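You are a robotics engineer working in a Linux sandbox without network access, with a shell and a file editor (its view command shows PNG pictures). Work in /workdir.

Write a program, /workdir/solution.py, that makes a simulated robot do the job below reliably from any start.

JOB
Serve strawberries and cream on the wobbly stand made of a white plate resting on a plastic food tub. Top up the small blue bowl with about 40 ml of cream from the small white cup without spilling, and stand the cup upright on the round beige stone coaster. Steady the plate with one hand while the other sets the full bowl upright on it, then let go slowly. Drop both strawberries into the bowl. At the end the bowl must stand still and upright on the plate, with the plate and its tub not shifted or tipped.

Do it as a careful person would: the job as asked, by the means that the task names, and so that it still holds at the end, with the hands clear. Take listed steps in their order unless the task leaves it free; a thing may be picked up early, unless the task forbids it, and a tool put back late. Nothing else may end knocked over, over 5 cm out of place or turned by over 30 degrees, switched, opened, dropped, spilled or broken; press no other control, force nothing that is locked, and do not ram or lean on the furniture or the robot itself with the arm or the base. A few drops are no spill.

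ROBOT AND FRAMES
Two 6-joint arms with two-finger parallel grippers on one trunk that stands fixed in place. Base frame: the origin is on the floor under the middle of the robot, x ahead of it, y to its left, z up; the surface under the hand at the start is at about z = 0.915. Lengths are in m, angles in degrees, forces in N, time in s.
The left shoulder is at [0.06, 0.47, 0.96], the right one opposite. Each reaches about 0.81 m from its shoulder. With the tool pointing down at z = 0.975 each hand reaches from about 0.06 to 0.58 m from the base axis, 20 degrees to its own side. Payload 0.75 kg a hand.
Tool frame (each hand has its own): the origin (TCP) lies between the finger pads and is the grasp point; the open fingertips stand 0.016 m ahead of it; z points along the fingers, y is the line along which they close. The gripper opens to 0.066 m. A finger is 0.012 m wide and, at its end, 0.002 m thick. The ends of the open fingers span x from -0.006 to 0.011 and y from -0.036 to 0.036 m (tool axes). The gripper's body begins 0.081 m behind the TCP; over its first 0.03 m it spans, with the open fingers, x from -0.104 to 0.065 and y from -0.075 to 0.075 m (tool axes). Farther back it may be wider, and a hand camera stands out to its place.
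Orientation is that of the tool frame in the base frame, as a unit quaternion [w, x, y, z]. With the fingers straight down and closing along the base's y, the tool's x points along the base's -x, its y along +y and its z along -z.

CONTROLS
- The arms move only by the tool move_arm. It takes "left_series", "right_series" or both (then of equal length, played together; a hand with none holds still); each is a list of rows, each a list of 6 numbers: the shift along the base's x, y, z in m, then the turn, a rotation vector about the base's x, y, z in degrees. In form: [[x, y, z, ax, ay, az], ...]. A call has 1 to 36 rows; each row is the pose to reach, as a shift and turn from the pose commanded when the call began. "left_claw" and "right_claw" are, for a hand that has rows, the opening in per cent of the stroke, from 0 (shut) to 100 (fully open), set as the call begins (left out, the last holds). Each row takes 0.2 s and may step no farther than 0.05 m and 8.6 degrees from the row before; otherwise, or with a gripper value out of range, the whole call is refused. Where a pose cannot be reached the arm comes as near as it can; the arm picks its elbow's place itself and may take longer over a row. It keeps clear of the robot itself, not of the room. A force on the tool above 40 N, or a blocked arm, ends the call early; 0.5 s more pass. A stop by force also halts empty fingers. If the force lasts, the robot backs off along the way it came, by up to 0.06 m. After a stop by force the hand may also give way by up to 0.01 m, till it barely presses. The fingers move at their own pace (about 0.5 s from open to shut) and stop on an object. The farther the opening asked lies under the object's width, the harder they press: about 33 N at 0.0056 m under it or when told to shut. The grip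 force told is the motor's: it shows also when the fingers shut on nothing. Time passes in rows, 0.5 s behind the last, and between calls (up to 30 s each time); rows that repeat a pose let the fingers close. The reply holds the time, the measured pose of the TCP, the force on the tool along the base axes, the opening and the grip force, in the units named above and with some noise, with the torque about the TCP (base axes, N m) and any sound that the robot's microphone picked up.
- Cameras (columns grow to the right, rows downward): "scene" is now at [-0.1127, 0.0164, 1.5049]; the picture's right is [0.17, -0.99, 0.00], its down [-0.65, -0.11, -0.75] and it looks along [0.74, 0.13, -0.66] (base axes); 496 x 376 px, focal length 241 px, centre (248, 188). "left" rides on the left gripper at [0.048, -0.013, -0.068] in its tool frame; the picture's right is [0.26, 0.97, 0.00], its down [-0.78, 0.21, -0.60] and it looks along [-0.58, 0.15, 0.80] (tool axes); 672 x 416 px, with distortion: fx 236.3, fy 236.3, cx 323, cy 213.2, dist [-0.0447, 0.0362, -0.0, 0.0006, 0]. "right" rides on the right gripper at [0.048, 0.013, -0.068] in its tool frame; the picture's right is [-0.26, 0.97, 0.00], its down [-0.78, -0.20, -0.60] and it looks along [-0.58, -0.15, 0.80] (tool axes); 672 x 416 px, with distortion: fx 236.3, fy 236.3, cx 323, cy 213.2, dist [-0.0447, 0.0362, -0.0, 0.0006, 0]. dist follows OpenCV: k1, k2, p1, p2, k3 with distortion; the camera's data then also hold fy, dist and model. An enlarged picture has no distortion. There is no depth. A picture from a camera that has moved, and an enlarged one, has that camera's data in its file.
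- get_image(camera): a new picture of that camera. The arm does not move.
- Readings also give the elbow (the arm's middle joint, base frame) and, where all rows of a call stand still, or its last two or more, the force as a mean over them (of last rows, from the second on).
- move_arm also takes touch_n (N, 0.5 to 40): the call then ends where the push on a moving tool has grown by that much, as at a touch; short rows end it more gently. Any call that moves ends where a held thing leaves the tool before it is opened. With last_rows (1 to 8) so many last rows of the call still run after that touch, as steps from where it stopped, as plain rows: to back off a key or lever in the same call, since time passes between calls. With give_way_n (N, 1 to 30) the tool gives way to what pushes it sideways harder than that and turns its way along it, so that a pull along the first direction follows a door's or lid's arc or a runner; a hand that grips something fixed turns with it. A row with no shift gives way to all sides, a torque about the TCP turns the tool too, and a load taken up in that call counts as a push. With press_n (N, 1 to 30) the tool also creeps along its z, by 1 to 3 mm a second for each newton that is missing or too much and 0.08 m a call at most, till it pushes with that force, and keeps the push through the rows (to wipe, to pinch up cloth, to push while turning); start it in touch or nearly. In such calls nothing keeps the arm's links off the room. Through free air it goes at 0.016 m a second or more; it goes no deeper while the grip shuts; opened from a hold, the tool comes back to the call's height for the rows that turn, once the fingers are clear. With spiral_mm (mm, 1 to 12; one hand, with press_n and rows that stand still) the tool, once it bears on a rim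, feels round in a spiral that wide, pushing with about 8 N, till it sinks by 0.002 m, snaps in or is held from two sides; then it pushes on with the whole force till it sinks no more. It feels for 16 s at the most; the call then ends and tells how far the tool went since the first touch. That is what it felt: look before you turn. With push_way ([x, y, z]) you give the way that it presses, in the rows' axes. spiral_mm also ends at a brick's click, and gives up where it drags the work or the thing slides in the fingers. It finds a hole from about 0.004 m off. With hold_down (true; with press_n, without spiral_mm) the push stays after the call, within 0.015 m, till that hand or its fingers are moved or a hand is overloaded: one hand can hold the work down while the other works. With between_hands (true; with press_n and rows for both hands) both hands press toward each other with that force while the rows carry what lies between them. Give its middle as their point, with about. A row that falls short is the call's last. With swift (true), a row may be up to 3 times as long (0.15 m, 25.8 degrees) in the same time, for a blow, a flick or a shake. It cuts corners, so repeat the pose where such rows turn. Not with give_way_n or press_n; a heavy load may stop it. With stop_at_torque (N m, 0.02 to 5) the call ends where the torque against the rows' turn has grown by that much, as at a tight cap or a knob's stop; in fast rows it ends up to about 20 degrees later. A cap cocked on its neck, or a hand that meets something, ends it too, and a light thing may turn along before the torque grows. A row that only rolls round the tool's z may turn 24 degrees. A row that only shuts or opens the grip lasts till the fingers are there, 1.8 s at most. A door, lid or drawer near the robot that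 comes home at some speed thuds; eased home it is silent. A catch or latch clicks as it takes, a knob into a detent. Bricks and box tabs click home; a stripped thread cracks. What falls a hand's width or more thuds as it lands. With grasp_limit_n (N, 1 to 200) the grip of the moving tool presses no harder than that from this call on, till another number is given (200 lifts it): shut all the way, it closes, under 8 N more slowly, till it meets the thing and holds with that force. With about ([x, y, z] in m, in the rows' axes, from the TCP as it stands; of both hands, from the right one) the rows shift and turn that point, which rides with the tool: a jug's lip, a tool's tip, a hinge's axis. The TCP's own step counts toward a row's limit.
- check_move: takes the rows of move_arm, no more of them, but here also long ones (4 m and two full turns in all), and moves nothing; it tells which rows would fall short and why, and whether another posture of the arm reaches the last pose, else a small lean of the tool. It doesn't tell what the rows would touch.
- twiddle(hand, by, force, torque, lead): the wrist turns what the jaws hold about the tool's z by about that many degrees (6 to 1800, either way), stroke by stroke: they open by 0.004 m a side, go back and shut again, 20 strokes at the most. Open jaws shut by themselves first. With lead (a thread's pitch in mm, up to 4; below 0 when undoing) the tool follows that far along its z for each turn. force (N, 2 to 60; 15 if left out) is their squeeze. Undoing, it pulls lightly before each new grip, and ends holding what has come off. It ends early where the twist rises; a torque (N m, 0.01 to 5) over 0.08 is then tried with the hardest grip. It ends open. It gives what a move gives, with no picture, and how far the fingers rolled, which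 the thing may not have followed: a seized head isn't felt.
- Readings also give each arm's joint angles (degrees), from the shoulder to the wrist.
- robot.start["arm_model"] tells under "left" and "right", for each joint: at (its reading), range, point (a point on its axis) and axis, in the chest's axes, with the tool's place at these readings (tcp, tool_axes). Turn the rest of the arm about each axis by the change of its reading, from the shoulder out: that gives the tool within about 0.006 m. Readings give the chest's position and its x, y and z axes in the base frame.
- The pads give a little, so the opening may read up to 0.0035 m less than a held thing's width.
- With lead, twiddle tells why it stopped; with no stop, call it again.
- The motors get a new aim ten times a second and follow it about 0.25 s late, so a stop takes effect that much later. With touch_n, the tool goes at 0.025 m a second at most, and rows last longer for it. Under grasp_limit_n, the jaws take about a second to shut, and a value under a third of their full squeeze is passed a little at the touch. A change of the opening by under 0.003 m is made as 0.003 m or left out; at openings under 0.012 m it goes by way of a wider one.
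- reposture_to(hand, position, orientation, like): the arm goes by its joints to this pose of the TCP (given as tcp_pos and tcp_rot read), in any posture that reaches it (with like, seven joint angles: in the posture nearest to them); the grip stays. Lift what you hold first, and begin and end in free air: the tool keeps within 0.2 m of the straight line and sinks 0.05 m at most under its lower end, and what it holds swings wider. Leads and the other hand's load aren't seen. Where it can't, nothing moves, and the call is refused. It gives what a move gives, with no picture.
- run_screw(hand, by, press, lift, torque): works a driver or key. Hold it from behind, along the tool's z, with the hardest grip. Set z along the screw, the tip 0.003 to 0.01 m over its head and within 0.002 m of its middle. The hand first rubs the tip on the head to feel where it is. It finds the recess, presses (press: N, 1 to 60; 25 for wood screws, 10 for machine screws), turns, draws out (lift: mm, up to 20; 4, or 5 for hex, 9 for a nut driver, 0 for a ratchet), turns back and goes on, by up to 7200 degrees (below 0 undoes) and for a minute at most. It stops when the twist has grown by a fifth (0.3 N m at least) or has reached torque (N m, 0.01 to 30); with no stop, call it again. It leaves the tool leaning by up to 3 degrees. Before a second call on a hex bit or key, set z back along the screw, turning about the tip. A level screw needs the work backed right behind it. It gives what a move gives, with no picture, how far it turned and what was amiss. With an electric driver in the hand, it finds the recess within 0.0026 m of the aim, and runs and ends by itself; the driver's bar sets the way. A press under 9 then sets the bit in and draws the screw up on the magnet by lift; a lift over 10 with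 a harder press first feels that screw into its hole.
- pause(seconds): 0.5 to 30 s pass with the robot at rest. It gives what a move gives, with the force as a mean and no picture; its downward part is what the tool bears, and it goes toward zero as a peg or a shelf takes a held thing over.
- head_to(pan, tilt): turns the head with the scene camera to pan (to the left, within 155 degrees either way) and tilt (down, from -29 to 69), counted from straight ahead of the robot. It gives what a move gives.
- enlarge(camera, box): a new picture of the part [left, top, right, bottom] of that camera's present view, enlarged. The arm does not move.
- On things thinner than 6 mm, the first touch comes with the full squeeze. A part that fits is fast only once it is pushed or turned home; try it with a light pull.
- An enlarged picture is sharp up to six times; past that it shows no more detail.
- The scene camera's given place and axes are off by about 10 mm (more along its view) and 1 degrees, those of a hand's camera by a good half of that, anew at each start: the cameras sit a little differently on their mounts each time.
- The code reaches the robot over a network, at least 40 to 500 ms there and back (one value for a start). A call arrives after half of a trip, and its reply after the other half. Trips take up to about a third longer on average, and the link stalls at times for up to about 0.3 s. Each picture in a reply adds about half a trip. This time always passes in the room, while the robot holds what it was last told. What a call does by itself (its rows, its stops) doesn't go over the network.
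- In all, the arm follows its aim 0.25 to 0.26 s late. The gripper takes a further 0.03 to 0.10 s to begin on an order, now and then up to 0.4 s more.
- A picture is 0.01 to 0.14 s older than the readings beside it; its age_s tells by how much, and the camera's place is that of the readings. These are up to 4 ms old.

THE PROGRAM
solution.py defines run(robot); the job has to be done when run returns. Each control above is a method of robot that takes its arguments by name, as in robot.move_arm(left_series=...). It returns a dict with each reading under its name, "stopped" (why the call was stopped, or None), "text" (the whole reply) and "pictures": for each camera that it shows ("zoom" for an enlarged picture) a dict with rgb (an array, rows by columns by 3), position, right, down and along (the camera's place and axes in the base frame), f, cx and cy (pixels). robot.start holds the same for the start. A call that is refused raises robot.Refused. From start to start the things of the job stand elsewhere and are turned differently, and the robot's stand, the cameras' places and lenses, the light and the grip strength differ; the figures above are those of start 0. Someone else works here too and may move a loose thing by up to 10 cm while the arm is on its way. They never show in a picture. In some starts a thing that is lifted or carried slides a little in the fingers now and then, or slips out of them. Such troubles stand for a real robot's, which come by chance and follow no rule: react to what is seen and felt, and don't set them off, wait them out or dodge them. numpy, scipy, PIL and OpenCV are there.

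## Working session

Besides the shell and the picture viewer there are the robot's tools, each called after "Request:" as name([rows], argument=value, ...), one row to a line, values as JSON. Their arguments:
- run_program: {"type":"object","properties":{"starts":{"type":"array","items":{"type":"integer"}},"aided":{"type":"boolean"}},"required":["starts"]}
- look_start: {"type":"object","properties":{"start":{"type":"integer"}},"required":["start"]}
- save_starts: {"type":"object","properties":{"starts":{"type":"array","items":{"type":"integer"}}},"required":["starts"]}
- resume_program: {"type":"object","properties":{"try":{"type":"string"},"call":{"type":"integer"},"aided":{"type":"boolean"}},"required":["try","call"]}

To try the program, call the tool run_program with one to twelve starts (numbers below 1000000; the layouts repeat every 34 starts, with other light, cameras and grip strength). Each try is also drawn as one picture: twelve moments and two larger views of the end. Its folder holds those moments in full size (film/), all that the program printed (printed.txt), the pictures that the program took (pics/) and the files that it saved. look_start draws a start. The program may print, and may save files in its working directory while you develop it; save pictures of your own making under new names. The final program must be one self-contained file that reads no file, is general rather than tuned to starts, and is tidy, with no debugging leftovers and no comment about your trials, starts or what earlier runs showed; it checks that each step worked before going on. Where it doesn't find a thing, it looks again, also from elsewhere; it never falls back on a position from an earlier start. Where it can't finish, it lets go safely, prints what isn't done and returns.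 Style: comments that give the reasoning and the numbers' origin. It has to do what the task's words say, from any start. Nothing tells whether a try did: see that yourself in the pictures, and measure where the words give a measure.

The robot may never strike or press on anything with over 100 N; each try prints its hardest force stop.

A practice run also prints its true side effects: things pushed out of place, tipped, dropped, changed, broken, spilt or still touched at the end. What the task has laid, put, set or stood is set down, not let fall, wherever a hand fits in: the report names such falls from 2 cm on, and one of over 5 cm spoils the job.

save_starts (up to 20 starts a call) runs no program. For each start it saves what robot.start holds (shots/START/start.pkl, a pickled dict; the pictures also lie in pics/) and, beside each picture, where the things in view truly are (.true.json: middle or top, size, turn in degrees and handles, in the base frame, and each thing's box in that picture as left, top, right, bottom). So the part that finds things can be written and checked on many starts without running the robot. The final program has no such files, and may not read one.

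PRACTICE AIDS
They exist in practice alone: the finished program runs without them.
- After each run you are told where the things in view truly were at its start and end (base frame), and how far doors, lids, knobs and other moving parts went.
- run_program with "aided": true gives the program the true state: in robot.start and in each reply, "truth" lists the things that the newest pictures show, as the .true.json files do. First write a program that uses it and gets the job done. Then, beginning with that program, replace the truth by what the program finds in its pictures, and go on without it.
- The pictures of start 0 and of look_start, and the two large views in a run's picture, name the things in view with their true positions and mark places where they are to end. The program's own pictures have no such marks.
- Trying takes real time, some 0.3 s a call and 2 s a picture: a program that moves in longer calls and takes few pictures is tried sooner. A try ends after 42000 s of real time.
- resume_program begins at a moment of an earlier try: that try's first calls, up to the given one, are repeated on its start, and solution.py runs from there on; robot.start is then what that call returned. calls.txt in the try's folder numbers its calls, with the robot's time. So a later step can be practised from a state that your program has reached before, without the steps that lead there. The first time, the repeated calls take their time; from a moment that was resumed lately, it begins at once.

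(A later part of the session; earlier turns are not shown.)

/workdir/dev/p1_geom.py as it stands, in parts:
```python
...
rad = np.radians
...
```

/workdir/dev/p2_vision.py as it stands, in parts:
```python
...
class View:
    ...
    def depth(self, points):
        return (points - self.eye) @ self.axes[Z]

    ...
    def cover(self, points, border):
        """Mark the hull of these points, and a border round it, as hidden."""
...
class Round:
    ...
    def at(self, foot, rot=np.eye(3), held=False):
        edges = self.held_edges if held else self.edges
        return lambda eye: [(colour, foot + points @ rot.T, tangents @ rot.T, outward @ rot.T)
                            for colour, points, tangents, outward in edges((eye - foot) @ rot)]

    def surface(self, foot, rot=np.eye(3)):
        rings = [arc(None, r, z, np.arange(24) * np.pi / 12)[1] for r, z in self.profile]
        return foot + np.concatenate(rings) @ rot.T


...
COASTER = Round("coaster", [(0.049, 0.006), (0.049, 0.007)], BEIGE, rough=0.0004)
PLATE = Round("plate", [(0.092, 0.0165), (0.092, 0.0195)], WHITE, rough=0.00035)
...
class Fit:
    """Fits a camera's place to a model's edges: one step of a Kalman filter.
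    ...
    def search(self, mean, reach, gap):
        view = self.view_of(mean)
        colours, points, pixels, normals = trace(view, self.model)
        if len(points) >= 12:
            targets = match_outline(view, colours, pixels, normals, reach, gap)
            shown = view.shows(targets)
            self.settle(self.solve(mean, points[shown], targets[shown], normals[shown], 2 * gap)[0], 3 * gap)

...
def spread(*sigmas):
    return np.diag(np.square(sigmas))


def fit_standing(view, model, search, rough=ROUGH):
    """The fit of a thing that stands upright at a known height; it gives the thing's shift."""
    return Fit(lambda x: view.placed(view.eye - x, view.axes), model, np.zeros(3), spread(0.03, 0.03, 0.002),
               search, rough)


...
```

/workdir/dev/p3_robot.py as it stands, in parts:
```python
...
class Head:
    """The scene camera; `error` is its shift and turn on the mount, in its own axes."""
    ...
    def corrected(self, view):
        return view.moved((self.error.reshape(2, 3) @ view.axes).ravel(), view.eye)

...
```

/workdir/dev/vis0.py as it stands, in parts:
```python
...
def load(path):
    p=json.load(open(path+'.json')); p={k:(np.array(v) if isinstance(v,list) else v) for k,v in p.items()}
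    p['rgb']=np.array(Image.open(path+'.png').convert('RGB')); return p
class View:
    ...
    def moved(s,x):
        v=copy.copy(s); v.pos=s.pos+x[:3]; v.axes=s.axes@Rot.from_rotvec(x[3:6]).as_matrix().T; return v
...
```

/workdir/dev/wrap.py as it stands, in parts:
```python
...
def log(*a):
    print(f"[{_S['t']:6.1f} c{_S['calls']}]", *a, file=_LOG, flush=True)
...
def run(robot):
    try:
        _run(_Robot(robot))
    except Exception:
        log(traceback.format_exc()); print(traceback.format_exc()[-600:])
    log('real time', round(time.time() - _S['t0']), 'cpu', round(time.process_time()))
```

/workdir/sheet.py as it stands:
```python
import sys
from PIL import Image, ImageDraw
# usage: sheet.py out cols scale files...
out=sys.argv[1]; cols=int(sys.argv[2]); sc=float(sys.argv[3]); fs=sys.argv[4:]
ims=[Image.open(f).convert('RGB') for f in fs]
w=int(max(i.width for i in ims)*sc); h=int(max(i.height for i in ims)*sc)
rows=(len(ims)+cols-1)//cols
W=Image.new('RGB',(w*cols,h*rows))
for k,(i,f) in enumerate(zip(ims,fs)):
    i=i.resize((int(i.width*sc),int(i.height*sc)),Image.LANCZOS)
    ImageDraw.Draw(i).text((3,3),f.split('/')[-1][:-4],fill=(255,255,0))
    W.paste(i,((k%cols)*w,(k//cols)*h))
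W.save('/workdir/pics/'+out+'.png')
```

Request:
run_program(starts=[140,116,100,101,103,104,105,106,108,109,110,111], aided=true)

```text
start 140: the program ran to its end; ended at 428 s after 231 calls; force stops 0; side effects: none; picture: runs/031_start140/film.png
truly, at the start (base frame, m): toothpick cup middle [0.66, -0.402, 0.94], turned -15.0 degrees; meal bowl middle [0.499, -0.292, 0.945], turned -80.0 degrees; sandstone coaster middle [0.67, -0.22, 0.918], turned 90.0 degrees; side plate middle [0.51, -0.09, 0.988], turned 90.0 degrees; hulled strawberry middle [0.47, 0.27, 0.933], turned 90.0 degrees; hulled strawberry middle [0.5, 0.15, 0.933], turned 90.0 degrees; television plug middle [0.405, -0.773, 0.994], turned -180.0 degrees; television middle [0.51, -0.685, 1.093], turned 90.0 degrees; bread roll middle [0.548, 0.48, 0.962]; television cord middle [0.436, -0.641, 0.933]; coupon book middle [0.555, 0.515, 0.937], turned 74.0 degrees; crossword book middle [0.55, 0.485, 0.921], turned 78.0 degrees
truly, at the end (base frame, m): toothpick cup middle [0.671, -0.221, 0.947], turned 60.0 degrees; meal bowl middle [0.513, -0.089, 1.013], turned -62.0 degrees; sandstone coaster middle [0.67, -0.22, 0.918], turned 90.0 degrees; side plate middle [0.51, -0.09, 0.988], turned 90.0 degrees; hulled strawberry middle [0.496, -0.084, 1.017], turned 117.0 degrees; hulled strawberry middle [0.533, -0.095, 1.012], turned 10.0 degrees; television cord middle [0.436, -0.641, 0.933]; television middle [0.51, -0.685, 1.093], turned 90.0 degrees; bread roll middle [0.548, 0.48, 0.962]; coupon book middle [0.555, 0.515, 0.937], turned 74.0 degrees; crossword book middle [0.55, 0.485, 0.921], turned 78.0 degrees
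truly, parts that move: television power button slides from 0 (shut) to 2 (open) mm: -0 at the start, -0 to -0 on the way, -0 at the end; island linen top drawer slides from 0 (shut) to 400 (open) mm: 0 at the start, 0 to 0 on the way, 0 at the end; remote power button slides from 0 (shut) to 2 (open) mm: -0 at the start, -0 to -0 on the way, -0 at the end; island pan drawer slides from 0 (shut) to 400 (open) mm: 0 at the start, 0 to 0 on the way, 0 at the end
Poured 41 ml of cream.
Trouble: the bowl has slid in the fingers.
The strawberries and cream are served.

start 116: the program ran to its end; ended at 383 s after 220 calls; force stops 0; side effects: none; picture: runs/031_start116/film.png
truly, at the start (base frame, m): toothpick cup middle [0.598, -0.3, 0.94], turned 40.0 degrees; meal bowl middle [0.415, -0.278, 0.945], turned 177.0 degrees; sandstone coaster middle [0.57, -0.17, 0.918], turned 90.0 degrees; side plate middle [0.41, -0.04, 0.988], turned 90.0 degrees; hulled strawberry middle [0.37, 0.32, 0.933], turned 90.0 degrees; hulled strawberry middle [0.4, 0.2, 0.933], turned 90.0 degrees; bread roll middle [0.448, 0.53, 0.962]; lid middle [0.41, -0.04, 0.973], turned 90.0 degrees; coupon book middle [0.455, 0.565, 0.937], turned 74.0 degrees; food tub middle [0.41, -0.04, 0.945], turned 90.0 degrees; crossword book middle [0.45, 0.535, 0.921], turned 78.0 degrees
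truly, at the end (base frame, m): toothpick cup middle [0.576, -0.178, 0.947], turned 94.0 degrees; meal bowl middle [0.413, -0.038, 1.013], turned -100.0 degrees; sandstone coaster middle [0.57, -0.17, 0.918], turned 90.0 degrees; side plate middle [0.41, -0.039, 0.988], turned 90.0 degrees; hulled strawberry middle [0.43, -0.046, 1.016], turned 56.0 degrees; hulled strawberry middle [0.399, -0.029, 1.017], turned 58.0 degrees; television middle [0.41, -0.635, 1.093], turned 90.0 degrees; television cord middle [0.336, -0.592, 0.933]; television plug middle [0.305, -0.724, 0.994], turned -180.0 degrees; bread roll middle [0.448, 0.53, 0.962]; coupon book middle [0.455, 0.565, 0.937], turned 74.0 degrees; crossword book middle [0.45, 0.535, 0.921], turned 78.0 degrees
truly, parts that move: television power button slides from 0 (shut) to 2 (open) mm: -0 at the start, -0 to -0 on the way, -0 at the end; island linen top drawer slides from 0 (shut) to 400 (open) mm: 0 at the start, 0 to 0 on the way, 0 at the end; island pan drawer slides from 0 (shut) to 400 (open) mm: 0 at the start, 0 to 0 on the way, 0 at the end
Poured 39 ml of cream.
The strawberries and cream are served.

start 100: the program ran to its end; ended at 399 s after 222 calls; force stops 0; side effects: none; picture: runs/031_start100/film.png
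truly, at the start (base frame, m): toothpick cup middle [0.569, -0.288, 0.94], turned -55.0 degrees; meal bowl middle [0.381, -0.125, 0.945], turned 89.0 degrees; sandstone coaster middle [0.57, -0.12, 0.918], turned 90.0 degrees; side plate middle [0.41, 0.01, 0.988], turned 90.0 degrees; hulled strawberry middle [0.37, 0.37, 0.933], turned 90.0 degrees; hulled strawberry middle [0.4, 0.25, 0.933], turned 90.0 degrees; television power button middle [0.41, -0.294, 1.005], slid to -0.0 (shut 0.0, open 0.002); food tub middle [0.41, 0.01, 0.945], turned 90.0 degrees; wrapped straw middle [0.57, 0.19, 0.918], turned 82.0 degrees
truly, at the end (base frame, m): toothpick cup middle [0.584, -0.12, 0.947], turned 12.0 degrees; meal bowl middle [0.416, 0.012, 1.013], turned 104.0 degrees; sandstone coaster middle [0.57, -0.12, 0.918], turned 90.0 degrees; side plate middle [0.411, 0.011, 0.988], turned 90.0 degrees; hulled strawberry middle [0.404, 0.024, 1.017], turned 83.0 degrees; hulled strawberry middle [0.437, 0.012, 1.012], turned 12.0 degrees; television middle [0.41, -0.585, 1.093], turned 90.0 degrees; television plug middle [0.305, -0.673, 0.994], turned -180.0 degrees; television cord middle [0.336, -0.541, 0.933]; bread roll middle [0.448, 0.58, 0.962]; television power button middle [0.41, -0.294, 1.005], slid to -0.0 (shut 0.0, open 0.002); crossword book middle [0.45, 0.585, 0.921], turned 78.0 degrees; coupon book middle [0.455, 0.615, 0.937], turned 74.0 degrees
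truly, parts that move: television power button slides from 0 (shut) to 2 (open) mm: -0 at the start, -0 to -0 on the way, -0 at the end; island linen top drawer slides from 0 (shut) to 400 (open) mm: 0 at the start, 0 to 0 on the way, 0 at the end; island pan drawer slides from 0 (shut) to 400 (open) mm: 0 at the start, 0 to 0 on the way, 0 at the end
Poured 41 ml of cream.
The strawberries and cream are served.

start 101: the program ran to its end; ended at 428 s after 251 calls; force stops 0; side effects: none; picture: runs/031_start101/film.png
truly, at the start (base frame, m): toothpick cup middle [0.608, -0.373, 0.94], turned -32.0 degrees; meal bowl middle [0.413, -0.18, 0.945], turned 74.0 degrees; sandstone coaster middle [0.57, -0.17, 0.918], turned 90.0 degrees; side plate middle [0.41, -0.04, 0.988], turned 90.0 degrees; hulled strawberry middle [0.37, 0.32, 0.933], turned 90.0 degrees; hulled strawberry middle [0.4, 0.2, 0.933], turned 90.0 degrees; television middle [0.412, -0.635, 1.093], turned 90.0 degrees; television plug middle [0.305, -0.724, 0.994], turned -180.0 degrees; bread roll middle [0.448, 0.53, 0.962]; television cord middle [0.337, -0.592, 0.933]; coupon book middle [0.455, 0.565, 0.937], turned 74.0 degrees; crossword book middle [0.45, 0.535, 0.921], turned 78.0 degrees; soda maker middle [0.472, -1.04, 1.12], turned 90.0 degrees
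truly, at the end (base frame, m): toothpick cup middle [0.57, -0.17, 0.947], turned 4.0 degrees; meal bowl middle [0.412, -0.038, 1.013], turned 80.0 degrees; sandstone coaster middle [0.57, -0.17, 0.918], turned 90.0 degrees; side plate middle [0.41, -0.04, 0.988], turned 90.0 degrees; hulled strawberry middle [0.42, -0.055, 1.017], turned -1.0 degrees; hulled strawberry middle [0.415, -0.02, 1.017], turned 90.0 degrees; television middle [0.412, -0.635, 1.093], turned 90.0 degrees; television cord middle [0.337, -0.592, 0.933]; bread roll middle [0.448, 0.53, 0.962]; coupon book middle [0.455, 0.565, 0.937], turned 74.0 degrees; crossword book middle [0.45, 0.535, 0.921], turned 78.0 degrees
truly, parts that move: television power button slides from 0 (shut) to 2 (open) mm: -0 at the start, -0 to -0 on the way, -0 at the end; island linen top drawer slides from 0 (shut) to 400 (open) mm: 0 at the start, 0 to 0 on the way, 0 at the end; island pan drawer slides from 0 (shut) to 400 (open) mm: 0 at the start, 0 to 0 on the way, 0 at the end
Poured 41 ml of cream.
The strawberries and cream are served.

start 103: the program ran to its end; ended at 404 s after 231 calls; force stops 0; side effects: none; picture: runs/031_start103/film.png
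truly, at the start (base frame, m): toothpick cup middle [0.588, -0.285, 0.94], turned 23.0 degrees; meal bowl middle [0.305, -0.142, 0.945], turned -111.0 degrees; sandstone coaster middle [0.57, -0.12, 0.918], turned 90.0 degrees; side plate middle [0.41, 0.01, 0.988], turned 90.0 degrees; hulled strawberry middle [0.37, 0.37, 0.933], turned 90.0 degrees; hulled strawberry middle [0.4, 0.25, 0.933], turned 90.0 degrees; television power button middle [0.41, -0.294, 1.005], slid to -0.0 (shut 0.0, open 0.002); bread roll middle [0.448, 0.58, 0.962]; crossword book middle [0.45, 0.585, 0.921], turned 78.0 degrees; coupon book middle [0.455, 0.615, 0.937], turned 74.0 degrees; food tub middle [0.41, 0.01, 0.945], turned 90.0 degrees; television middle [0.41, -0.585, 1.093], turned 90.0 degrees; television cord middle [0.336, -0.542, 0.933]
truly, at the end (base frame, m): toothpick cup middle [0.579, -0.13, 0.947], turned 90.0 degrees; meal bowl middle [0.413, 0.015, 1.013], turned -104.0 degrees; sandstone coaster middle [0.57, -0.12, 0.918], turned 90.0 degrees; side plate middle [0.41, 0.011, 0.988], turned 90.0 degrees; hulled strawberry middle [0.401, 0.033, 1.017], turned 81.0 degrees; hulled strawberry middle [0.432, 0.009, 1.012], turned -20.0 degrees; television middle [0.41, -0.585, 1.093], turned 90.0 degrees; television plug middle [0.305, -0.674, 0.994], turned -180.0 degrees; television cord middle [0.336, -0.542, 0.933]; bread roll middle [0.448, 0.58, 0.962]; crossword book middle [0.45, 0.585, 0.921], turned 78.0 degrees; coupon book middle [0.455, 0.615, 0.937], turned 74.0 degrees
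truly, parts that move: television power button slides from 0 (shut) to 2 (open) mm: -0 at the start, -0 to -0 on the way, -0 at the end; island linen top drawer slides from 0 (shut) to 400 (open) mm: 0 at the start, 0 to 0 on the way, 0 at the end; island pan drawer slides from 0 (shut) to 400 (open) mm: 0 at the start, 0 to 0 on the way, 0 at the end
Poured 39 ml of cream.
Trouble: the right camera does not show the coaster where it was.
The strawberries and cream are served.

start 104: the program ran to its end; ended at 407 s after 215 calls; force stops 0; side effects: none; picture: runs/031_start104/film.png
truly, at the start (base frame, m): toothpick cup middle [0.585, -0.354, 0.94], turned 4.0 degrees; meal bowl middle [0.429, -0.225, 0.945], turned 5.0 degrees; sandstone coaster middle [0.57, -0.17, 0.918], turned 90.0 degrees; side plate middle [0.41, -0.04, 0.988], turned 90.0 degrees; hulled strawberry middle [0.37, 0.32, 0.933], turned 90.0 degrees; hulled strawberry middle [0.4, 0.2, 0.933], turned 90.0 degrees; television plug middle [0.305, -0.724, 0.994], turned -180.0 degrees; television middle [0.41, -0.635, 1.093], turned 90.0 degrees; bread roll middle [0.448, 0.53, 0.962]; coupon book middle [0.455, 0.565, 0.937], turned 74.0 degrees; crossword book middle [0.45, 0.535, 0.921], turned 78.0 degrees; television cord middle [0.336, -0.592, 0.933]; soda maker middle [0.472, -1.04, 1.12], turned 90.0 degrees
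truly, at the end (base frame, m): toothpick cup middle [0.585, -0.17, 0.947], turned 64.0 degrees; meal bowl middle [0.413, -0.038, 1.013], turned 20.0 degrees; sandstone coaster middle [0.57, -0.17, 0.918], turned 90.0 degrees; side plate middle [0.41, -0.039, 0.988], turned 90.0 degrees; hulled strawberry middle [0.417, -0.052, 1.017], turned 148.0 degrees; hulled strawberry middle [0.396, -0.033, 1.017], turned 22.0 degrees; television middle [0.41, -0.635, 1.093], turned 90.0 degrees; television cord middle [0.336, -0.592, 0.933]; television plug middle [0.305, -0.724, 0.994], turned -180.0 degrees; bread roll middle [0.448, 0.53, 0.962]; coupon book middle [0.455, 0.565, 0.937], turned 74.0 degrees; crossword book middle [0.45, 0.535, 0.921], turned 78.0 degrees
truly, parts that move: television power button slides from 0 (shut) to 2 (open) mm: -0 at the start, -0 to -0 on the way, -0 at the end; island linen top drawer slides from 0 (shut) to 400 (open) mm: 0 at the start, 0 to 0 on the way, 0 at the end; island pan drawer slides from 0 (shut) to 400 (open) mm: 0 at the start, 0 to 0 on the way, 0 at the end
Poured 41 ml of cream.
The strawberries and cream are served.

start 105: the program ran to its end; ended at 427 s after 233 calls; force stops 0; side effects: none; picture: runs/031_start105/film.png
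truly, at the start (base frame, m): toothpick cup middle [0.561, -0.246, 0.94], turned 55.0 degrees; meal bowl middle [0.424, -0.156, 0.945], turned 121.0 degrees; sandstone coaster middle [0.57, -0.12, 0.918], turned 90.0 degrees; side plate middle [0.41, 0.01, 0.988], turned 90.0 degrees; hulled strawberry middle [0.37, 0.37, 0.933], turned 90.0 degrees; hulled strawberry middle [0.4, 0.25, 0.933], turned 90.0 degrees; television plug middle [0.305, -0.674, 0.994], turned -180.0 degrees; television middle [0.412, -0.585, 1.093], turned 90.0 degrees; television cord middle [0.336, -0.542, 0.933]; food tub middle [0.41, 0.01, 0.945], turned 90.0 degrees; soda maker middle [0.472, -0.99, 1.12], turned 90.0 degrees; wrapped straw middle [0.57, 0.19, 0.918], turned 82.0 degrees
truly, at the end (base frame, m): toothpick cup middle [0.578, -0.13, 0.947], turned 101.0 degrees; meal bowl middle [0.411, 0.017, 1.013], turned 153.0 degrees; sandstone coaster middle [0.57, -0.12, 0.918], turned 90.0 degrees; side plate middle [0.41, 0.012, 0.988], turned 90.0 degrees; hulled strawberry middle [0.4, 0.03, 1.017], turned 70.0 degrees; hulled strawberry middle [0.429, 0.007, 1.012], turned 0.0 degrees; television middle [0.412, -0.585, 1.093], turned 90.0 degrees; television plug middle [0.305, -0.674, 0.994], turned -180.0 degrees; television cord middle [0.336, -0.542, 0.933]; bread roll middle [0.448, 0.58, 0.962]; crossword book middle [0.45, 0.585, 0.921], turned 78.0 degrees; coupon book middle [0.455, 0.615, 0.937], turned 74.0 degrees
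truly, parts that move: television power button slides from 0 (shut) to 2 (open) mm: -0 at the start, -0 to -0 on the way, -0 at the end; island linen top drawer slides from 0 (shut) to 400 (open) mm: 0 at the start, 0 to 0 on the way, 0 at the end; island pan drawer slides from 0 (shut) to 400 (open) mm: 0 at the start, 0 to 0 on the way, 0 at the end
Poured 41 ml of cream.
The strawberries and cream are served.

start 106: the program ran to its end; ended at 440 s after 227 calls; force stops 0; side effects: none; picture: runs/031_start106/film.png
truly, at the start (base frame, m): toothpick cup middle [0.66, -0.402, 0.94], turned -15.0 degrees; meal bowl middle [0.499, -0.292, 0.945], turned -80.0 degrees; sandstone coaster middle [0.67, -0.22, 0.918], turned 90.0 degrees; side plate middle [0.51, -0.09, 0.988], turned 90.0 degrees; hulled strawberry middle [0.47, 0.27, 0.933], turned 90.0 degrees; hulled strawberry middle [0.5, 0.15, 0.933], turned 90.0 degrees; television plug middle [0.405, -0.774, 0.994], turned -180.0 degrees; television middle [0.511, -0.686, 1.093], turned 90.0 degrees; bread roll middle [0.548, 0.48, 0.962]; television cord middle [0.437, -0.642, 0.933]; coupon book middle [0.555, 0.515, 0.937], turned 74.0 degrees; crossword book middle [0.55, 0.485, 0.921], turned 78.0 degrees
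truly, at the end (base frame, m): toothpick cup middle [0.674, -0.22, 0.947], turned 60.0 degrees; meal bowl middle [0.51, -0.086, 1.013], turned -62.0 degrees; sandstone coaster middle [0.67, -0.22, 0.918], turned 90.0 degrees; side plate middle [0.509, -0.089, 0.988], turned 90.0 degrees; hulled strawberry middle [0.495, -0.069, 1.017], turned 96.0 degrees; hulled strawberry middle [0.527, -0.076, 1.017], turned 34.0 degrees; television cord middle [0.437, -0.642, 0.933]; television middle [0.511, -0.686, 1.093], turned 90.0 degrees; bread roll middle [0.548, 0.48, 0.962]; coupon book middle [0.555, 0.515, 0.937], turned 74.0 degrees; crossword book middle [0.55, 0.485, 0.921], turned 78.0 degrees
truly, parts that move: television power button slides from 0 (shut) to 2 (open) mm: -0 at the start, -0 to -0 on the way, -0 at the end; island linen top drawer slides from 0 (shut) to 400 (open) mm: 0 at the start, 0 to 0 on the way, 0 at the end; remote power button slides from 0 (shut) to 2 (open) mm: -0 at the start, -0 to -0 on the way, -0 at the end; island pan drawer slides from 0 (shut) to 400 (open) mm: 0 at the start, 0 to 0 on the way, 0 at the end
Poured 41 ml of cream.
The strawberries and cream are served.

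start 108: the program ran to its end; ended at 521 s after 274 calls; force stops 0; side effects: none; picture: runs/031_start108/film.png
truly, at the start (base frame, m): toothpick cup middle [0.604, -0.42, 0.94], turned 16.0 degrees; meal bowl middle [0.451, -0.335, 0.945], turned -102.0 degrees; sandstone coaster middle [0.67, -0.32, 0.918], turned 90.0 degrees; side plate middle [0.51, -0.19, 0.988], turned 90.0 degrees; hulled strawberry middle [0.47, 0.17, 0.933], turned 90.0 degrees; hulled strawberry middle [0.5, 0.05, 0.933], turned 90.0 degrees; television power button middle [0.51, -0.494, 1.005], slid to -0.0 (shut 0.0, open 0.002); bread roll middle [0.548, 0.38, 0.962]; coupon book middle [0.555, 0.415, 0.937], turned 74.0 degrees; food tub middle [0.51, -0.19, 0.945], turned 90.0 degrees; crossword book middle [0.55, 0.385, 0.921], turned 78.0 degrees
truly, at the end (base frame, m): toothpick cup middle [0.673, -0.321, 0.947], turned 81.0 degrees; meal bowl middle [0.508, -0.187, 1.013], turned -86.0 degrees; sandstone coaster middle [0.671, -0.32, 0.918], turned 90.0 degrees; side plate middle [0.51, -0.188, 0.988], turned 90.0 degrees; hulled strawberry middle [0.525, -0.193, 1.017], turned 46.0 degrees; hulled strawberry middle [0.491, -0.176, 1.017], turned 89.0 degrees; television cord middle [0.436, -0.742, 0.933]; television middle [0.51, -0.785, 1.093], turned 90.0 degrees; bread roll middle [0.548, 0.38, 0.962]; coupon book middle [0.555, 0.415, 0.937], turned 74.0 degrees; television plug middle [0.405, -0.874, 0.994], turned -180.0 degrees; crossword book middle [0.55, 0.385, 0.921], turned 78.0 degrees
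truly, parts that move: television power button slides from 0 (shut) to 2 (open) mm: -0 at the start, -0 to -0 on the way, -0 at the end; island linen top drawer slides from 0 (shut) to 400 (open) mm: 0 at the start, 0 to 0 on the way, 0 at the end; island pan drawer slides from 0 (shut) to 400 (open) mm: 0 at the start, 0 to 0 on the way, 0 at the end
Poured 41 ml of cream.
The strawberries and cream are served.

start 109: the program ran to its end; ended at 373 s after 220 calls; force stops 0; side effects: none; picture: runs/031_start109/film.png
truly, at the start (base frame, m): toothpick cup middle [0.651, -0.343, 0.94], turned -21.0 degrees; meal bowl middle [0.442, -0.31, 0.945], turned 129.0 degrees; sandstone coaster middle [0.67, -0.22, 0.918], turned 90.0 degrees; side plate middle [0.51, -0.09, 0.988], turned 90.0 degrees; hulled strawberry middle [0.47, 0.27, 0.933], turned 90.0 degrees; hulled strawberry middle [0.5, 0.15, 0.933], turned 90.0 degrees; lid middle [0.51, -0.09, 0.973], turned 90.0 degrees; bread roll middle [0.548, 0.48, 0.962]; television power button middle [0.51, -0.394, 1.005], slid to -0.0 (shut 0.0, open 0.002); food tub middle [0.51, -0.09, 0.945], turned 90.0 degrees; coupon book middle [0.555, 0.515, 0.937], turned 74.0 degrees; crossword book middle [0.55, 0.485, 0.921], turned 78.0 degrees
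truly, at the end (base frame, m): toothpick cup middle [0.673, -0.217, 0.947], turned 42.0 degrees; meal bowl middle [0.513, -0.086, 1.013], turned 151.0 degrees; sandstone coaster middle [0.67, -0.22, 0.918], turned 90.0 degrees; side plate middle [0.509, -0.088, 0.988], turned 90.0 degrees; hulled strawberry middle [0.502, -0.072, 1.017], turned 75.0 degrees; hulled strawberry middle [0.526, -0.095, 1.017], turned 123.0 degrees; television cord middle [0.436, -0.642, 0.933]; television middle [0.51, -0.685, 1.093], turned 90.0 degrees; bread roll middle [0.548, 0.48, 0.962]; coupon book middle [0.555, 0.515, 0.937], turned 74.0 degrees; crossword book middle [0.55, 0.485, 0.921], turned 78.0 degrees
truly, parts that move: television power button slides from 0 (shut) to 2 (open) mm: -0 at the start, -0 to -0 on the way, -0 at the end; island linen top drawer slides from 0 (shut) to 400 (open) mm: 0 at the start, 0 to 0 on the way, 0 at the end; island pan drawer slides from 0 (shut) to 400 (open) mm: 0 at the start, 0 to 0 on the way, 0 at the end
Poured 41 ml of cream.
The strawberries and cream are served.

start 110: the program ran to its end; ended at 504 s after 248 calls; force stops 0; side effects: none; picture: runs/031_start110/film.png
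truly, at the start (base frame, m): toothpick cup middle [0.589, -0.407, 0.94], turned 42.0 degrees; meal bowl middle [0.435, -0.265, 0.945], turned 142.0 degrees; sandstone coaster middle [0.57, -0.22, 0.918], turned 90.0 degrees; side plate middle [0.41, -0.09, 0.988], turned 90.0 degrees; hulled strawberry middle [0.37, 0.27, 0.933], turned 90.0 degrees; hulled strawberry middle [0.4, 0.15, 0.933], turned 90.0 degrees; bread roll middle [0.448, 0.48, 0.962]; lid middle [0.41, -0.09, 0.973], turned 90.0 degrees; coupon book middle [0.455, 0.515, 0.937], turned 74.0 degrees; crossword book middle [0.45, 0.485, 0.921], turned 78.0 degrees; food tub middle [0.41, -0.09, 0.945], turned 90.0 degrees
truly, at the end (base frame, m): toothpick cup middle [0.579, -0.231, 0.947], turned 111.0 degrees; meal bowl middle [0.412, -0.089, 1.013], turned 160.0 degrees; sandstone coaster middle [0.57, -0.22, 0.918], turned 90.0 degrees; side plate middle [0.41, -0.089, 0.988], turned 90.0 degrees; hulled strawberry middle [0.424, -0.104, 1.017], turned 37.0 degrees; hulled strawberry middle [0.402, -0.073, 1.016], turned 52.0 degrees; television middle [0.41, -0.685, 1.093], turned 90.0 degrees; television cord middle [0.336, -0.642, 0.933]; television plug middle [0.305, -0.774, 0.994], turned -180.0 degrees; bread roll middle [0.448, 0.48, 0.962]; coupon book middle [0.455, 0.515, 0.937], turned 74.0 degrees; crossword book middle [0.45, 0.485, 0.921], turned 78.0 degrees
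truly, parts that move: television power button slides from 0 (shut) to 2 (open) mm: -0 at the start, -0 to -0 on the way, -0 at the end; island linen top drawer slides from 0 (shut) to 400 (open) mm: 0 at the start, 0 to 0 on the way, 0 at the end; remote power button slides from 0 (shut) to 2 (open) mm: -0 at the start, -0 to -0 on the way, -0 at the end; island pan drawer slides from 0 (shut) to 400 (open) mm: 0 at the start, 0 to 0 on the way, 0 at the end
Trouble: the right arm stopped: stopped in row 9 (right hand): the held thing left the tool; the commanded pose is now the measured one.
Poured 41 ml of cream.
The strawberries and cream are served.

start 111: the program ran to its end; ended at 411 s after 215 calls; force stops 0; side effects: none; picture: runs/031_start111/film.png
truly, at the start (base frame, m): toothpick cup middle [0.6, -0.34, 0.94], turned -22.0 degrees; meal bowl middle [0.42, -0.296, 0.945], turned 103.0 degrees; sandstone coaster middle [0.67, -0.22, 0.918], turned 90.0 degrees; side plate middle [0.51, -0.09, 0.988], turned 90.0 degrees; hulled strawberry middle [0.47, 0.27, 0.933], turned 90.0 degrees; hulled strawberry middle [0.5, 0.15, 0.933], turned 90.0 degrees; bread roll middle [0.548, 0.48, 0.962]; coupon book middle [0.555, 0.515, 0.937], turned 74.0 degrees; crossword book middle [0.55, 0.485, 0.921], turned 78.0 degrees; television power button middle [0.51, -0.394, 1.005], slid to -0.0 (shut 0.0, open 0.002); food tub middle [0.51, -0.09, 0.945], turned 90.0 degrees
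truly, at the end (base frame, m): toothpick cup middle [0.672, -0.219, 0.947], turned 54.0 degrees; meal bowl middle [0.513, -0.085, 1.013], turned 133.0 degrees; sandstone coaster middle [0.67, -0.22, 0.918], turned 90.0 degrees; side plate middle [0.51, -0.089, 0.988], turned 90.0 degrees; hulled strawberry middle [0.5, -0.074, 1.017], turned 61.0 degrees; hulled strawberry middle [0.527, -0.093, 1.012], turned 26.0 degrees; television cord middle [0.436, -0.642, 0.933]; television middle [0.51, -0.685, 1.093], turned 90.0 degrees; television plug middle [0.405, -0.774, 0.994], turned -180.0 degrees; bread roll middle [0.548, 0.48, 0.962]; coupon book middle [0.555, 0.515, 0.937], turned 74.0 degrees; crossword book middle [0.55, 0.485, 0.921], turned 78.0 degrees
truly, parts that move: television power button slides from 0 (shut) to 2 (open) mm: -0 at the start, -0 to -0 on the way, -0 at the end; island linen top drawer slides from 0 (shut) to 400 (open) mm: 0 at the start, 0 to 0 on the way, 0 at the end; island pan drawer slides from 0 (shut) to 400 (open) mm: 0 at the start, 0 to 0 on the way, 0 at the end
Poured 40 ml of cream.
The strawberries and cream are served.
```

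```bash
cd /workdir; grep -B14 -A22 "does not show the coaster" runs/031_start103/log.txt | grep -v "truth " | cut -c1-170; echo; grep -B12 -A8 "STOPPED" runs/031_start110/log.txt | cut -c1-170
```

```text
[ 110.0 c68] == take_cup (real 635)
[ 110.0 c68] == put_cup_on_coaster (real 635)
[ 110.0 c68] == set_down right coaster   (real 635)
[ 110.0 c68]     pick merit -0.77
[ 110.0 c68] == carry_to right coaster   (real 635)
[ 112.6 c69]     line r to [ 342.8 -105.5 1098.8] [67. 32.] miss [-0.5  0.1 -1. ] [-0.1  0.3 -0. ]
[ 121.8 c71]     travel r to [ 572.7 -113.7 1000.7] [14. 32.] q [ 41.  25.  85. -58.  27.  69.] miss [1.3 0.  0.4] learnt [[0.2, -0.2], [0.0, -0.1]]
[ 121.8 c72]   f029 review_coast sup 0.91 seen 0.66 exp 0.63 score 0.22/0.22 chi 0 d [ 0.3 -0.1  0.8] 
[ 121.8 c73]   f030 fit_load sup 0.98 seen 0.73 exp 0.72 score 0.26/0.26 chi 0 d [-0.1  0.  -0.1] [-0.  -0.7  0. ]
[ 121.8 c73]     load 0.0559 slid 0.0 firm True [27.8 -0.2 19.1] foot [ 576.2 -113.6  967. ] axis [ 0.1 -0.4]
[ 121.8 c74]   f031 sight_coast sup 0.67 seen 0.43 exp 0.38 score 0.08/0.02 chi 3 d [-10.6  -0.4   0.8] [ 0.1 -0.7  0.2  1.2 -1.   2.6]
[ 121.8 c74] TROUBLE in sight the right camera does not show the coaster where it was
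[ 121.8 c74] == take_stock (real 693)
[ 125.0 c76]   f032 fit_load sup 1.00 seen 0.73 exp 0.72 score 0.27/0.26 chi 0 d [-0.1  0.1 -0.2] [ 0.1 -0.8 -0.2]
[ 125.0 c76]     load 0.0559 slid 0.0 firm True [27.8 -0.2 19.1] foot [ 576.9 -113.5  967.7] axis [ 0.  -0.5]
[ 126.5 c77]     line r to [ 572.7 -113.7 1000.7] [14. 32.] miss [ 0.5 -1.2 -3. ] [-0.3  0.2 -0.1]
[ 126.5 c77] == tuck left (real 711)
[ 126.5 c77] == stand_aside right coaster  (real 711)
[ 126.5 c77]     pick merit -0.81
[ 133.0 c78]     travel r to [ 523.2 -164.8 1158.7] [-1. 32.] q [ 45.  11.  75. -46.  57.  57.] miss [-1.8  0.5 -1. ] learnt [[0.1, -0.4], [0.1, -0.3]]
[ 133.0 c79]   f033 locate_plate sup 0.96 seen 1.00 exp 1.00 score 0.37/0.37 chi 0 d [ 0.9 -0.1 -1. ] 
[ 133.0 c80]   f034 locate_coast sup 0.94 seen 0.98 exp 0.96 score 0.32/0.32 chi 1 d [0.1 0.1 1.5] 
[ 133.0 c81]   f035 locate_bowl sup 0.91 seen 1.00 exp 1.00 score 0.33/0.33 chi 0 d [-0.1  0.   0.5] 
[ 133.0 c82]   f036 locate_straw sup 0.93 seen 1.00 exp 1.00 score 0.36/0.35 chi 0 d [ 0.  0. -1.] 
[ 133.0 c83]   f037 locate_straw sup 0.89 seen 1.00 exp 1.00 score 0.34/0.34 chi 0 d [ 0.  -0.  -0.7] 

[  58.2 c39]   f018 sight_cup sup 0.75 seen 1.00 exp 1.00 score 0.27/0.26 chi 0 d [ 0.3  0.3 -0. ] [-0.  -0.   0.   0.   0.1  0.1]
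[  58.2 c39]     r error [ 5.6 -9.6  0.7] [-0.3  0.1  0.1 -1.   1.1 -2.4] tcp [ 577.6 -386.7  984.5] [-68.  46.]
[  61.6 c40]     line r to [ 584.1 -402.7  969.6] [-68.  46.] miss [-1.5  0.3  2.2] [ 0.2 -0.1 -0.2]
[  61.6 c41]   f019 sight_cup sup 0.68 seen 1.00 exp 1.00 score 0.24/0.24 chi 0 d [-0.1 -0.   0.2] [-0. -0. -0. -0.  0. -0.]
[  61.6 c41]     r error [ 5.5 -9.6  0.8] [-0.3  0.   0.1 -1.1  1.1 -2.4] tcp [ 583.4 -402.5  971.5] [-68.  46.]
[  64.4 c42]     line r to [ 584.1 -402.7  969.6] [-68.  46.] miss [-0.  -1.   0.1] [-0.3 -0.1  0. ]
[  64.4 c43]   f020 sight_cup sup 0.68 seen 1.00 exp 1.00 score 0.23/0.23 chi 0 d [-0.1 -0.1  0.1] [ 0. -0. -0.  0. -0. -0.]
[  64.4 c43]     r error [ 5.4 -9.7  0.9] [-0.3  0.   0.1 -1.   1.1 -2.5] tcp [ 584.9 -403.6  968.7] [-67.  46.]
[  68.0 c44]     line r to [ 592.1 -422.   948. ] [-68.  46.] miss [0.2 0.2 0.7] [ 0.1 -0.1 -0. ]
[  70.4 c45]       truth toothpick cup [ 590. -406.  940.] tilt 0
[  70.4 c45]     grip r 0.0000 -> 0.0552 32.5 tcp [ 592.2 -422.1  948.3]
[  74.6 c47]       truth toothpick cup [ 591. -417.  940.] tilt 0
[  74.6 c47] STOPPED stopped in row 9 (right hand): the held thing left the tool; the commanded pose is now the measured one [(0.0661, 0.1), (0.0, 23.7)]
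[  75.6 c48] TROUBLE in line the right arm stopped: stopped in row 9 (right hand): the held thing left the tool; the commanded pose is now the measured one
[  75.6 c48] == take_stock (real 320)
[  76.7 c49] TROUBLE in check_load the cup is not in the hand
[  78.6 c50]     grip r 0.0660 -> 0.0661 0.1 tcp [ 591.  -422.2  992.1]
[  80.0 c51]     line r to [ 592.1 -422.1  993.3] [-67.  46.] miss [ 0.2 -0.2  1. ] [-0.1  0.   0.1]
[  80.0 c51] == tuck left (real 336)
[  80.0 c51] == tuck right (real 336)
[  91.7 c53]     travel r to [ 203.7 -530.  1144.1] [-21.  90.] q [-20. -37. 106.   0. 111.  -1.] miss [ 0.8 -0.1 -1.7] learnt [[-0.1, 0.4], [-0.1, -0.0]]
```

```bash
cd /workdir && grep -h "sight_coast\|glance_coast" runs/03[01]_start*/log.txt | awk '{print $6,$8,$10,$12}' | tr '\n' ';' ; python3 sheet.py a 2 1 runs/031_start103/f031_sight_coast.jpg $(ls runs/031_start103/f*_sight_coast.jpg | tail -n +2 | head -2) $(ls runs/031_start140/f*_sight_coast.jpg | head -1)
```

```text
sup seen exp score;sup seen exp score;sup seen exp score;sup seen exp score;sup seen exp score;sup seen exp score;sup seen exp score;sup seen exp score;sup seen exp score;sup seen exp score;sup seen exp score;sup seen exp score;sup seen exp score;sup seen exp score;sup seen exp score;sup seen exp score;sup seen exp score;sup seen exp score;sup seen exp score;sup seen exp score;sup seen exp score;sup seen exp score;sup seen exp score;sup seen exp score;sup seen exp score;sup seen exp score;sup seen exp score;sup seen exp score;sup seen exp score;sup seen exp score;sup seen exp score;sup seen exp score;sup seen exp score;sup seen exp score;sup seen exp score;sup seen exp score;sup seen exp score;sup seen exp score;sup seen exp score;sup seen exp score;sup seen exp score;sup seen exp score;sup seen exp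 score;sup seen exp score;sup seen exp score;sup seen exp score;sup seen exp score;sup seen exp score;sup seen exp score;sup seen exp score;
```

View /workdir/pics/a.png

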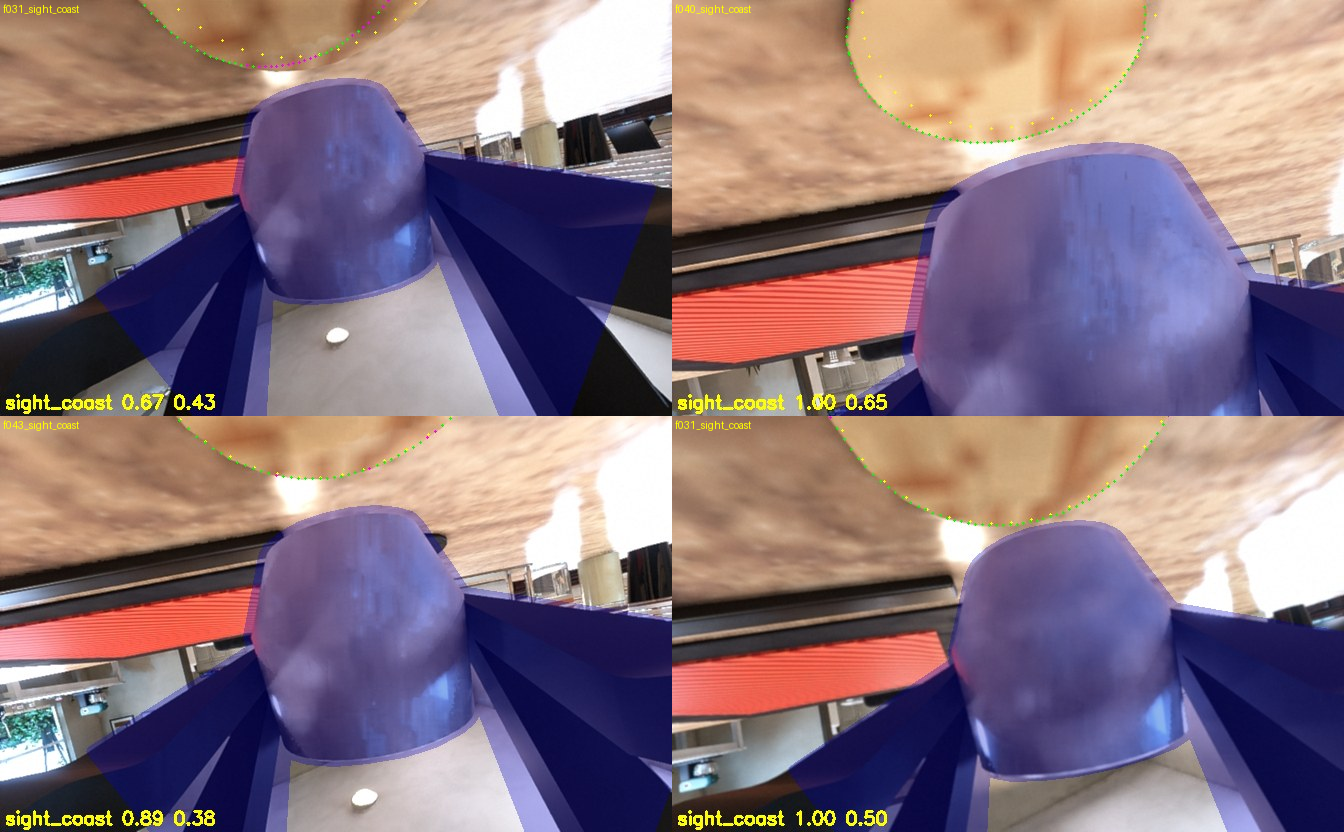

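```bash
cd /workdir/dev && cat > o2.py <<'EOF'
# coaster colour measure: compare weights on logged hand and head pictures
import sys,os,re,glob,pickle,time
exec(''.join(open(f).read() for f in sorted(glob.glob('p[1-5]_*.py'))))
import vis0
np.set_printoptions(precision=2,suppress=True,linewidth=200)
def pics(run):
    calls=[int(l.split()[0]) for l in open(run+'/calls.txt') if 'enlarge' in l or 'get_image' in l]
    return dict(zip(calls,[f[:-5] for f in sorted(glob.glob(run+'/pics/*.json'))[3:]]))
W=[(-0.6,2.4,-1.4),(-0.7,2.4,-1.55),(-0.8,2.4,-1.6),(-0.4,2.0,-1.6),(-1.0,2.4,-1.4),(-0.2,1.6,-1.4)]
def work(run):
    if 'REFUSED' in open(run+'/log.txt').read(): return []
    P=pics(run); out=[]
    fs=sorted(glob.glob(run+'/state_c*top_up*.pkl'))
    if not fs: return []
    st=pickle.load(open(fs[0],'rb')); foot=st['feet'][1][0]
    h=Head(None,[]); h.error=st['head']
    L=open(run+'/log.txt').read().split('\n')
    hand=[int(re.search(r'c(\d+)\]',l)[1]) for l in L if 'sight_coast' in l][:1]
    head=[int(re.search(r'c(\d+)\]',l)[1]) for l in L if 'seek_coast' in l and float(l.split('sup ')[1][:4])>.65][:1]
    for kind,c in [('hand',c) for c in hand]+[('head',c) for c in head]:
        v=View(vis0.load(P[c])); r=[]
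        for w in W:
            COASTER.colour=w
            if kind=='hand':
                f=Fit(lambda x:v.moved(x,v.eye),COASTER.at(foot),np.zeros(6),spread(.014,.014,.006,*rad([2.5]*3)),.03*v.focal/np.linalg.norm(foot-v.eye),COASTER.rough,tries=8)
            else:
                u=h.corrected(v); u.cover(PLATE.surface(st['feet'][0][0]),.002); f=fit_standing(u,COASTER.at(foot),.022*u.focal/u.depth(foot),COASTER.rough)
            r.append((f.support,f.score))
        out.append((run[8:],kind,np.array(r)))
    return out
if __name__=='__main__':
    from multiprocessing import Pool
    with Pool(2) as p: res=sum(p.map(work,sorted(glob.glob('../runs/03[01]_start*')+glob.glob('../runs/019_start*')+glob.glob('../runs/02[45]_start*'))),[])
    for kind in('hand','head'):
        R=np.array([r for _,k,r in res if k==kind]); print(kind,len(R))
        for i,w in enumerate(W): print(w,'sup pct',np.percentile(R[:,i,0],[0,5,10,25,50]),'score pct',np.percentile(R[:,i,1],[0,10,50]))
    for n,k,r in res:
        if r[0,0]<.8: print(n,k,r[:,0])
EOF
export OMP_NUM_THREADS=1; time python3 o2.py
```

```text
hand 55
(-0.6, 2.4, -1.4) sup pct [0.6  0.68 0.73 0.81 0.95] score pct [0.09 0.11 0.13]
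(-0.7, 2.4, -1.55) sup pct [0.58 0.68 0.72 0.83 0.98] score pct [0.08 0.1  0.13]
(-0.8, 2.4, -1.6) sup pct [0.56 0.67 0.7  0.85 0.98] score pct [0.08 0.1  0.13]
(-0.4, 2.0, -1.6) sup pct [0.54 0.67 0.7  0.82 0.98] score pct [0.07 0.09 0.13]
(-1.0, 2.4, -1.4) sup pct [0.56 0.66 0.69 0.84 0.98] score pct [0.07 0.09 0.11]
(-0.2, 1.6, -1.4) sup pct [0.54 0.63 0.67 0.8  0.96] score pct [0.06 0.09 0.12]
head 56
(-0.6, 2.4, -1.4) sup pct [0.74 0.78 0.8  0.85 0.9 ] score pct [0.19 0.2  0.28]
(-0.7, 2.4, -1.55) sup pct [0.52 0.63 0.69 0.74 0.78] score pct [0.16 0.18 0.2 ]
(-0.8, 2.4, -1.6) sup pct [0.46 0.48 0.53 0.56 0.6 ] score pct [0.11 0.13 0.15]
(-0.4, 2.0, -1.6) sup pct [0.45 0.48 0.49 0.53 0.56] score pct [0.1  0.12 0.15]
(-1.0, 2.4, -1.4) sup pct [0.5  0.52 0.54 0.59 0.66] score pct [0.12 0.13 0.15]
(-0.2, 1.6, -1.4) sup pct [0.45 0.47 0.49 0.52 0.55] score pct [0.1  0.11 0.14]
019_start18 hand [0.65 0.63 0.61 0.63 0.61 0.56]
019_start23 hand [0.76 0.76 0.76 0.75 0.76 0.75]
019_start26 hand [0.73 0.73 0.75 0.71 0.73 0.69]
019_start28 head [0.74 0.84 0.8  0.68 0.85 0.67]
019_start31 head [0.78 0.67 0.55 0.58 0.56 0.57]
024_start41 hand [0.68 0.68 0.69 0.68 0.68 0.67]
024_start50 hand [0.69 0.69 0.69 0.67 0.69 0.67]
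024_start51 hand [0.73 0.71 0.69 0.71 0.69 0.67]
024_start56 hand [0.72 0.71 0.64 0.67 0.62 0.63]
024_start57 hand [0.79 0.8  0.8  0.8  0.79 0.75]
025_start62 hand [0.6  0.58 0.56 0.54 0.56 0.54]
025_start62 head [0.76 0.85 0.78 0.52 0.82 0.51]
030_start107 head [0.78 0.76 0.55 0.55 0.61 0.55]
030_start119 hand [0.79 0.85 0.85 0.87 0.85 0.79]
030_start175 head [0.78 0.88 0.85 0.77 0.92 0.72]
030_start67 hand [0.71 0.73 0.71 0.69 0.67 0.62]
031_start106 hand [0.78 0.81 0.85 0.81 0.83 0.83]
031_start108 hand [0.74 0.72 0.72 0.76 0.74 0.74]
031_start140 head [0.79 0.85 0.68 0.66 0.81 0.59]
real	2m21.491s
user	4m17.247s
sys	0m2.946s
```

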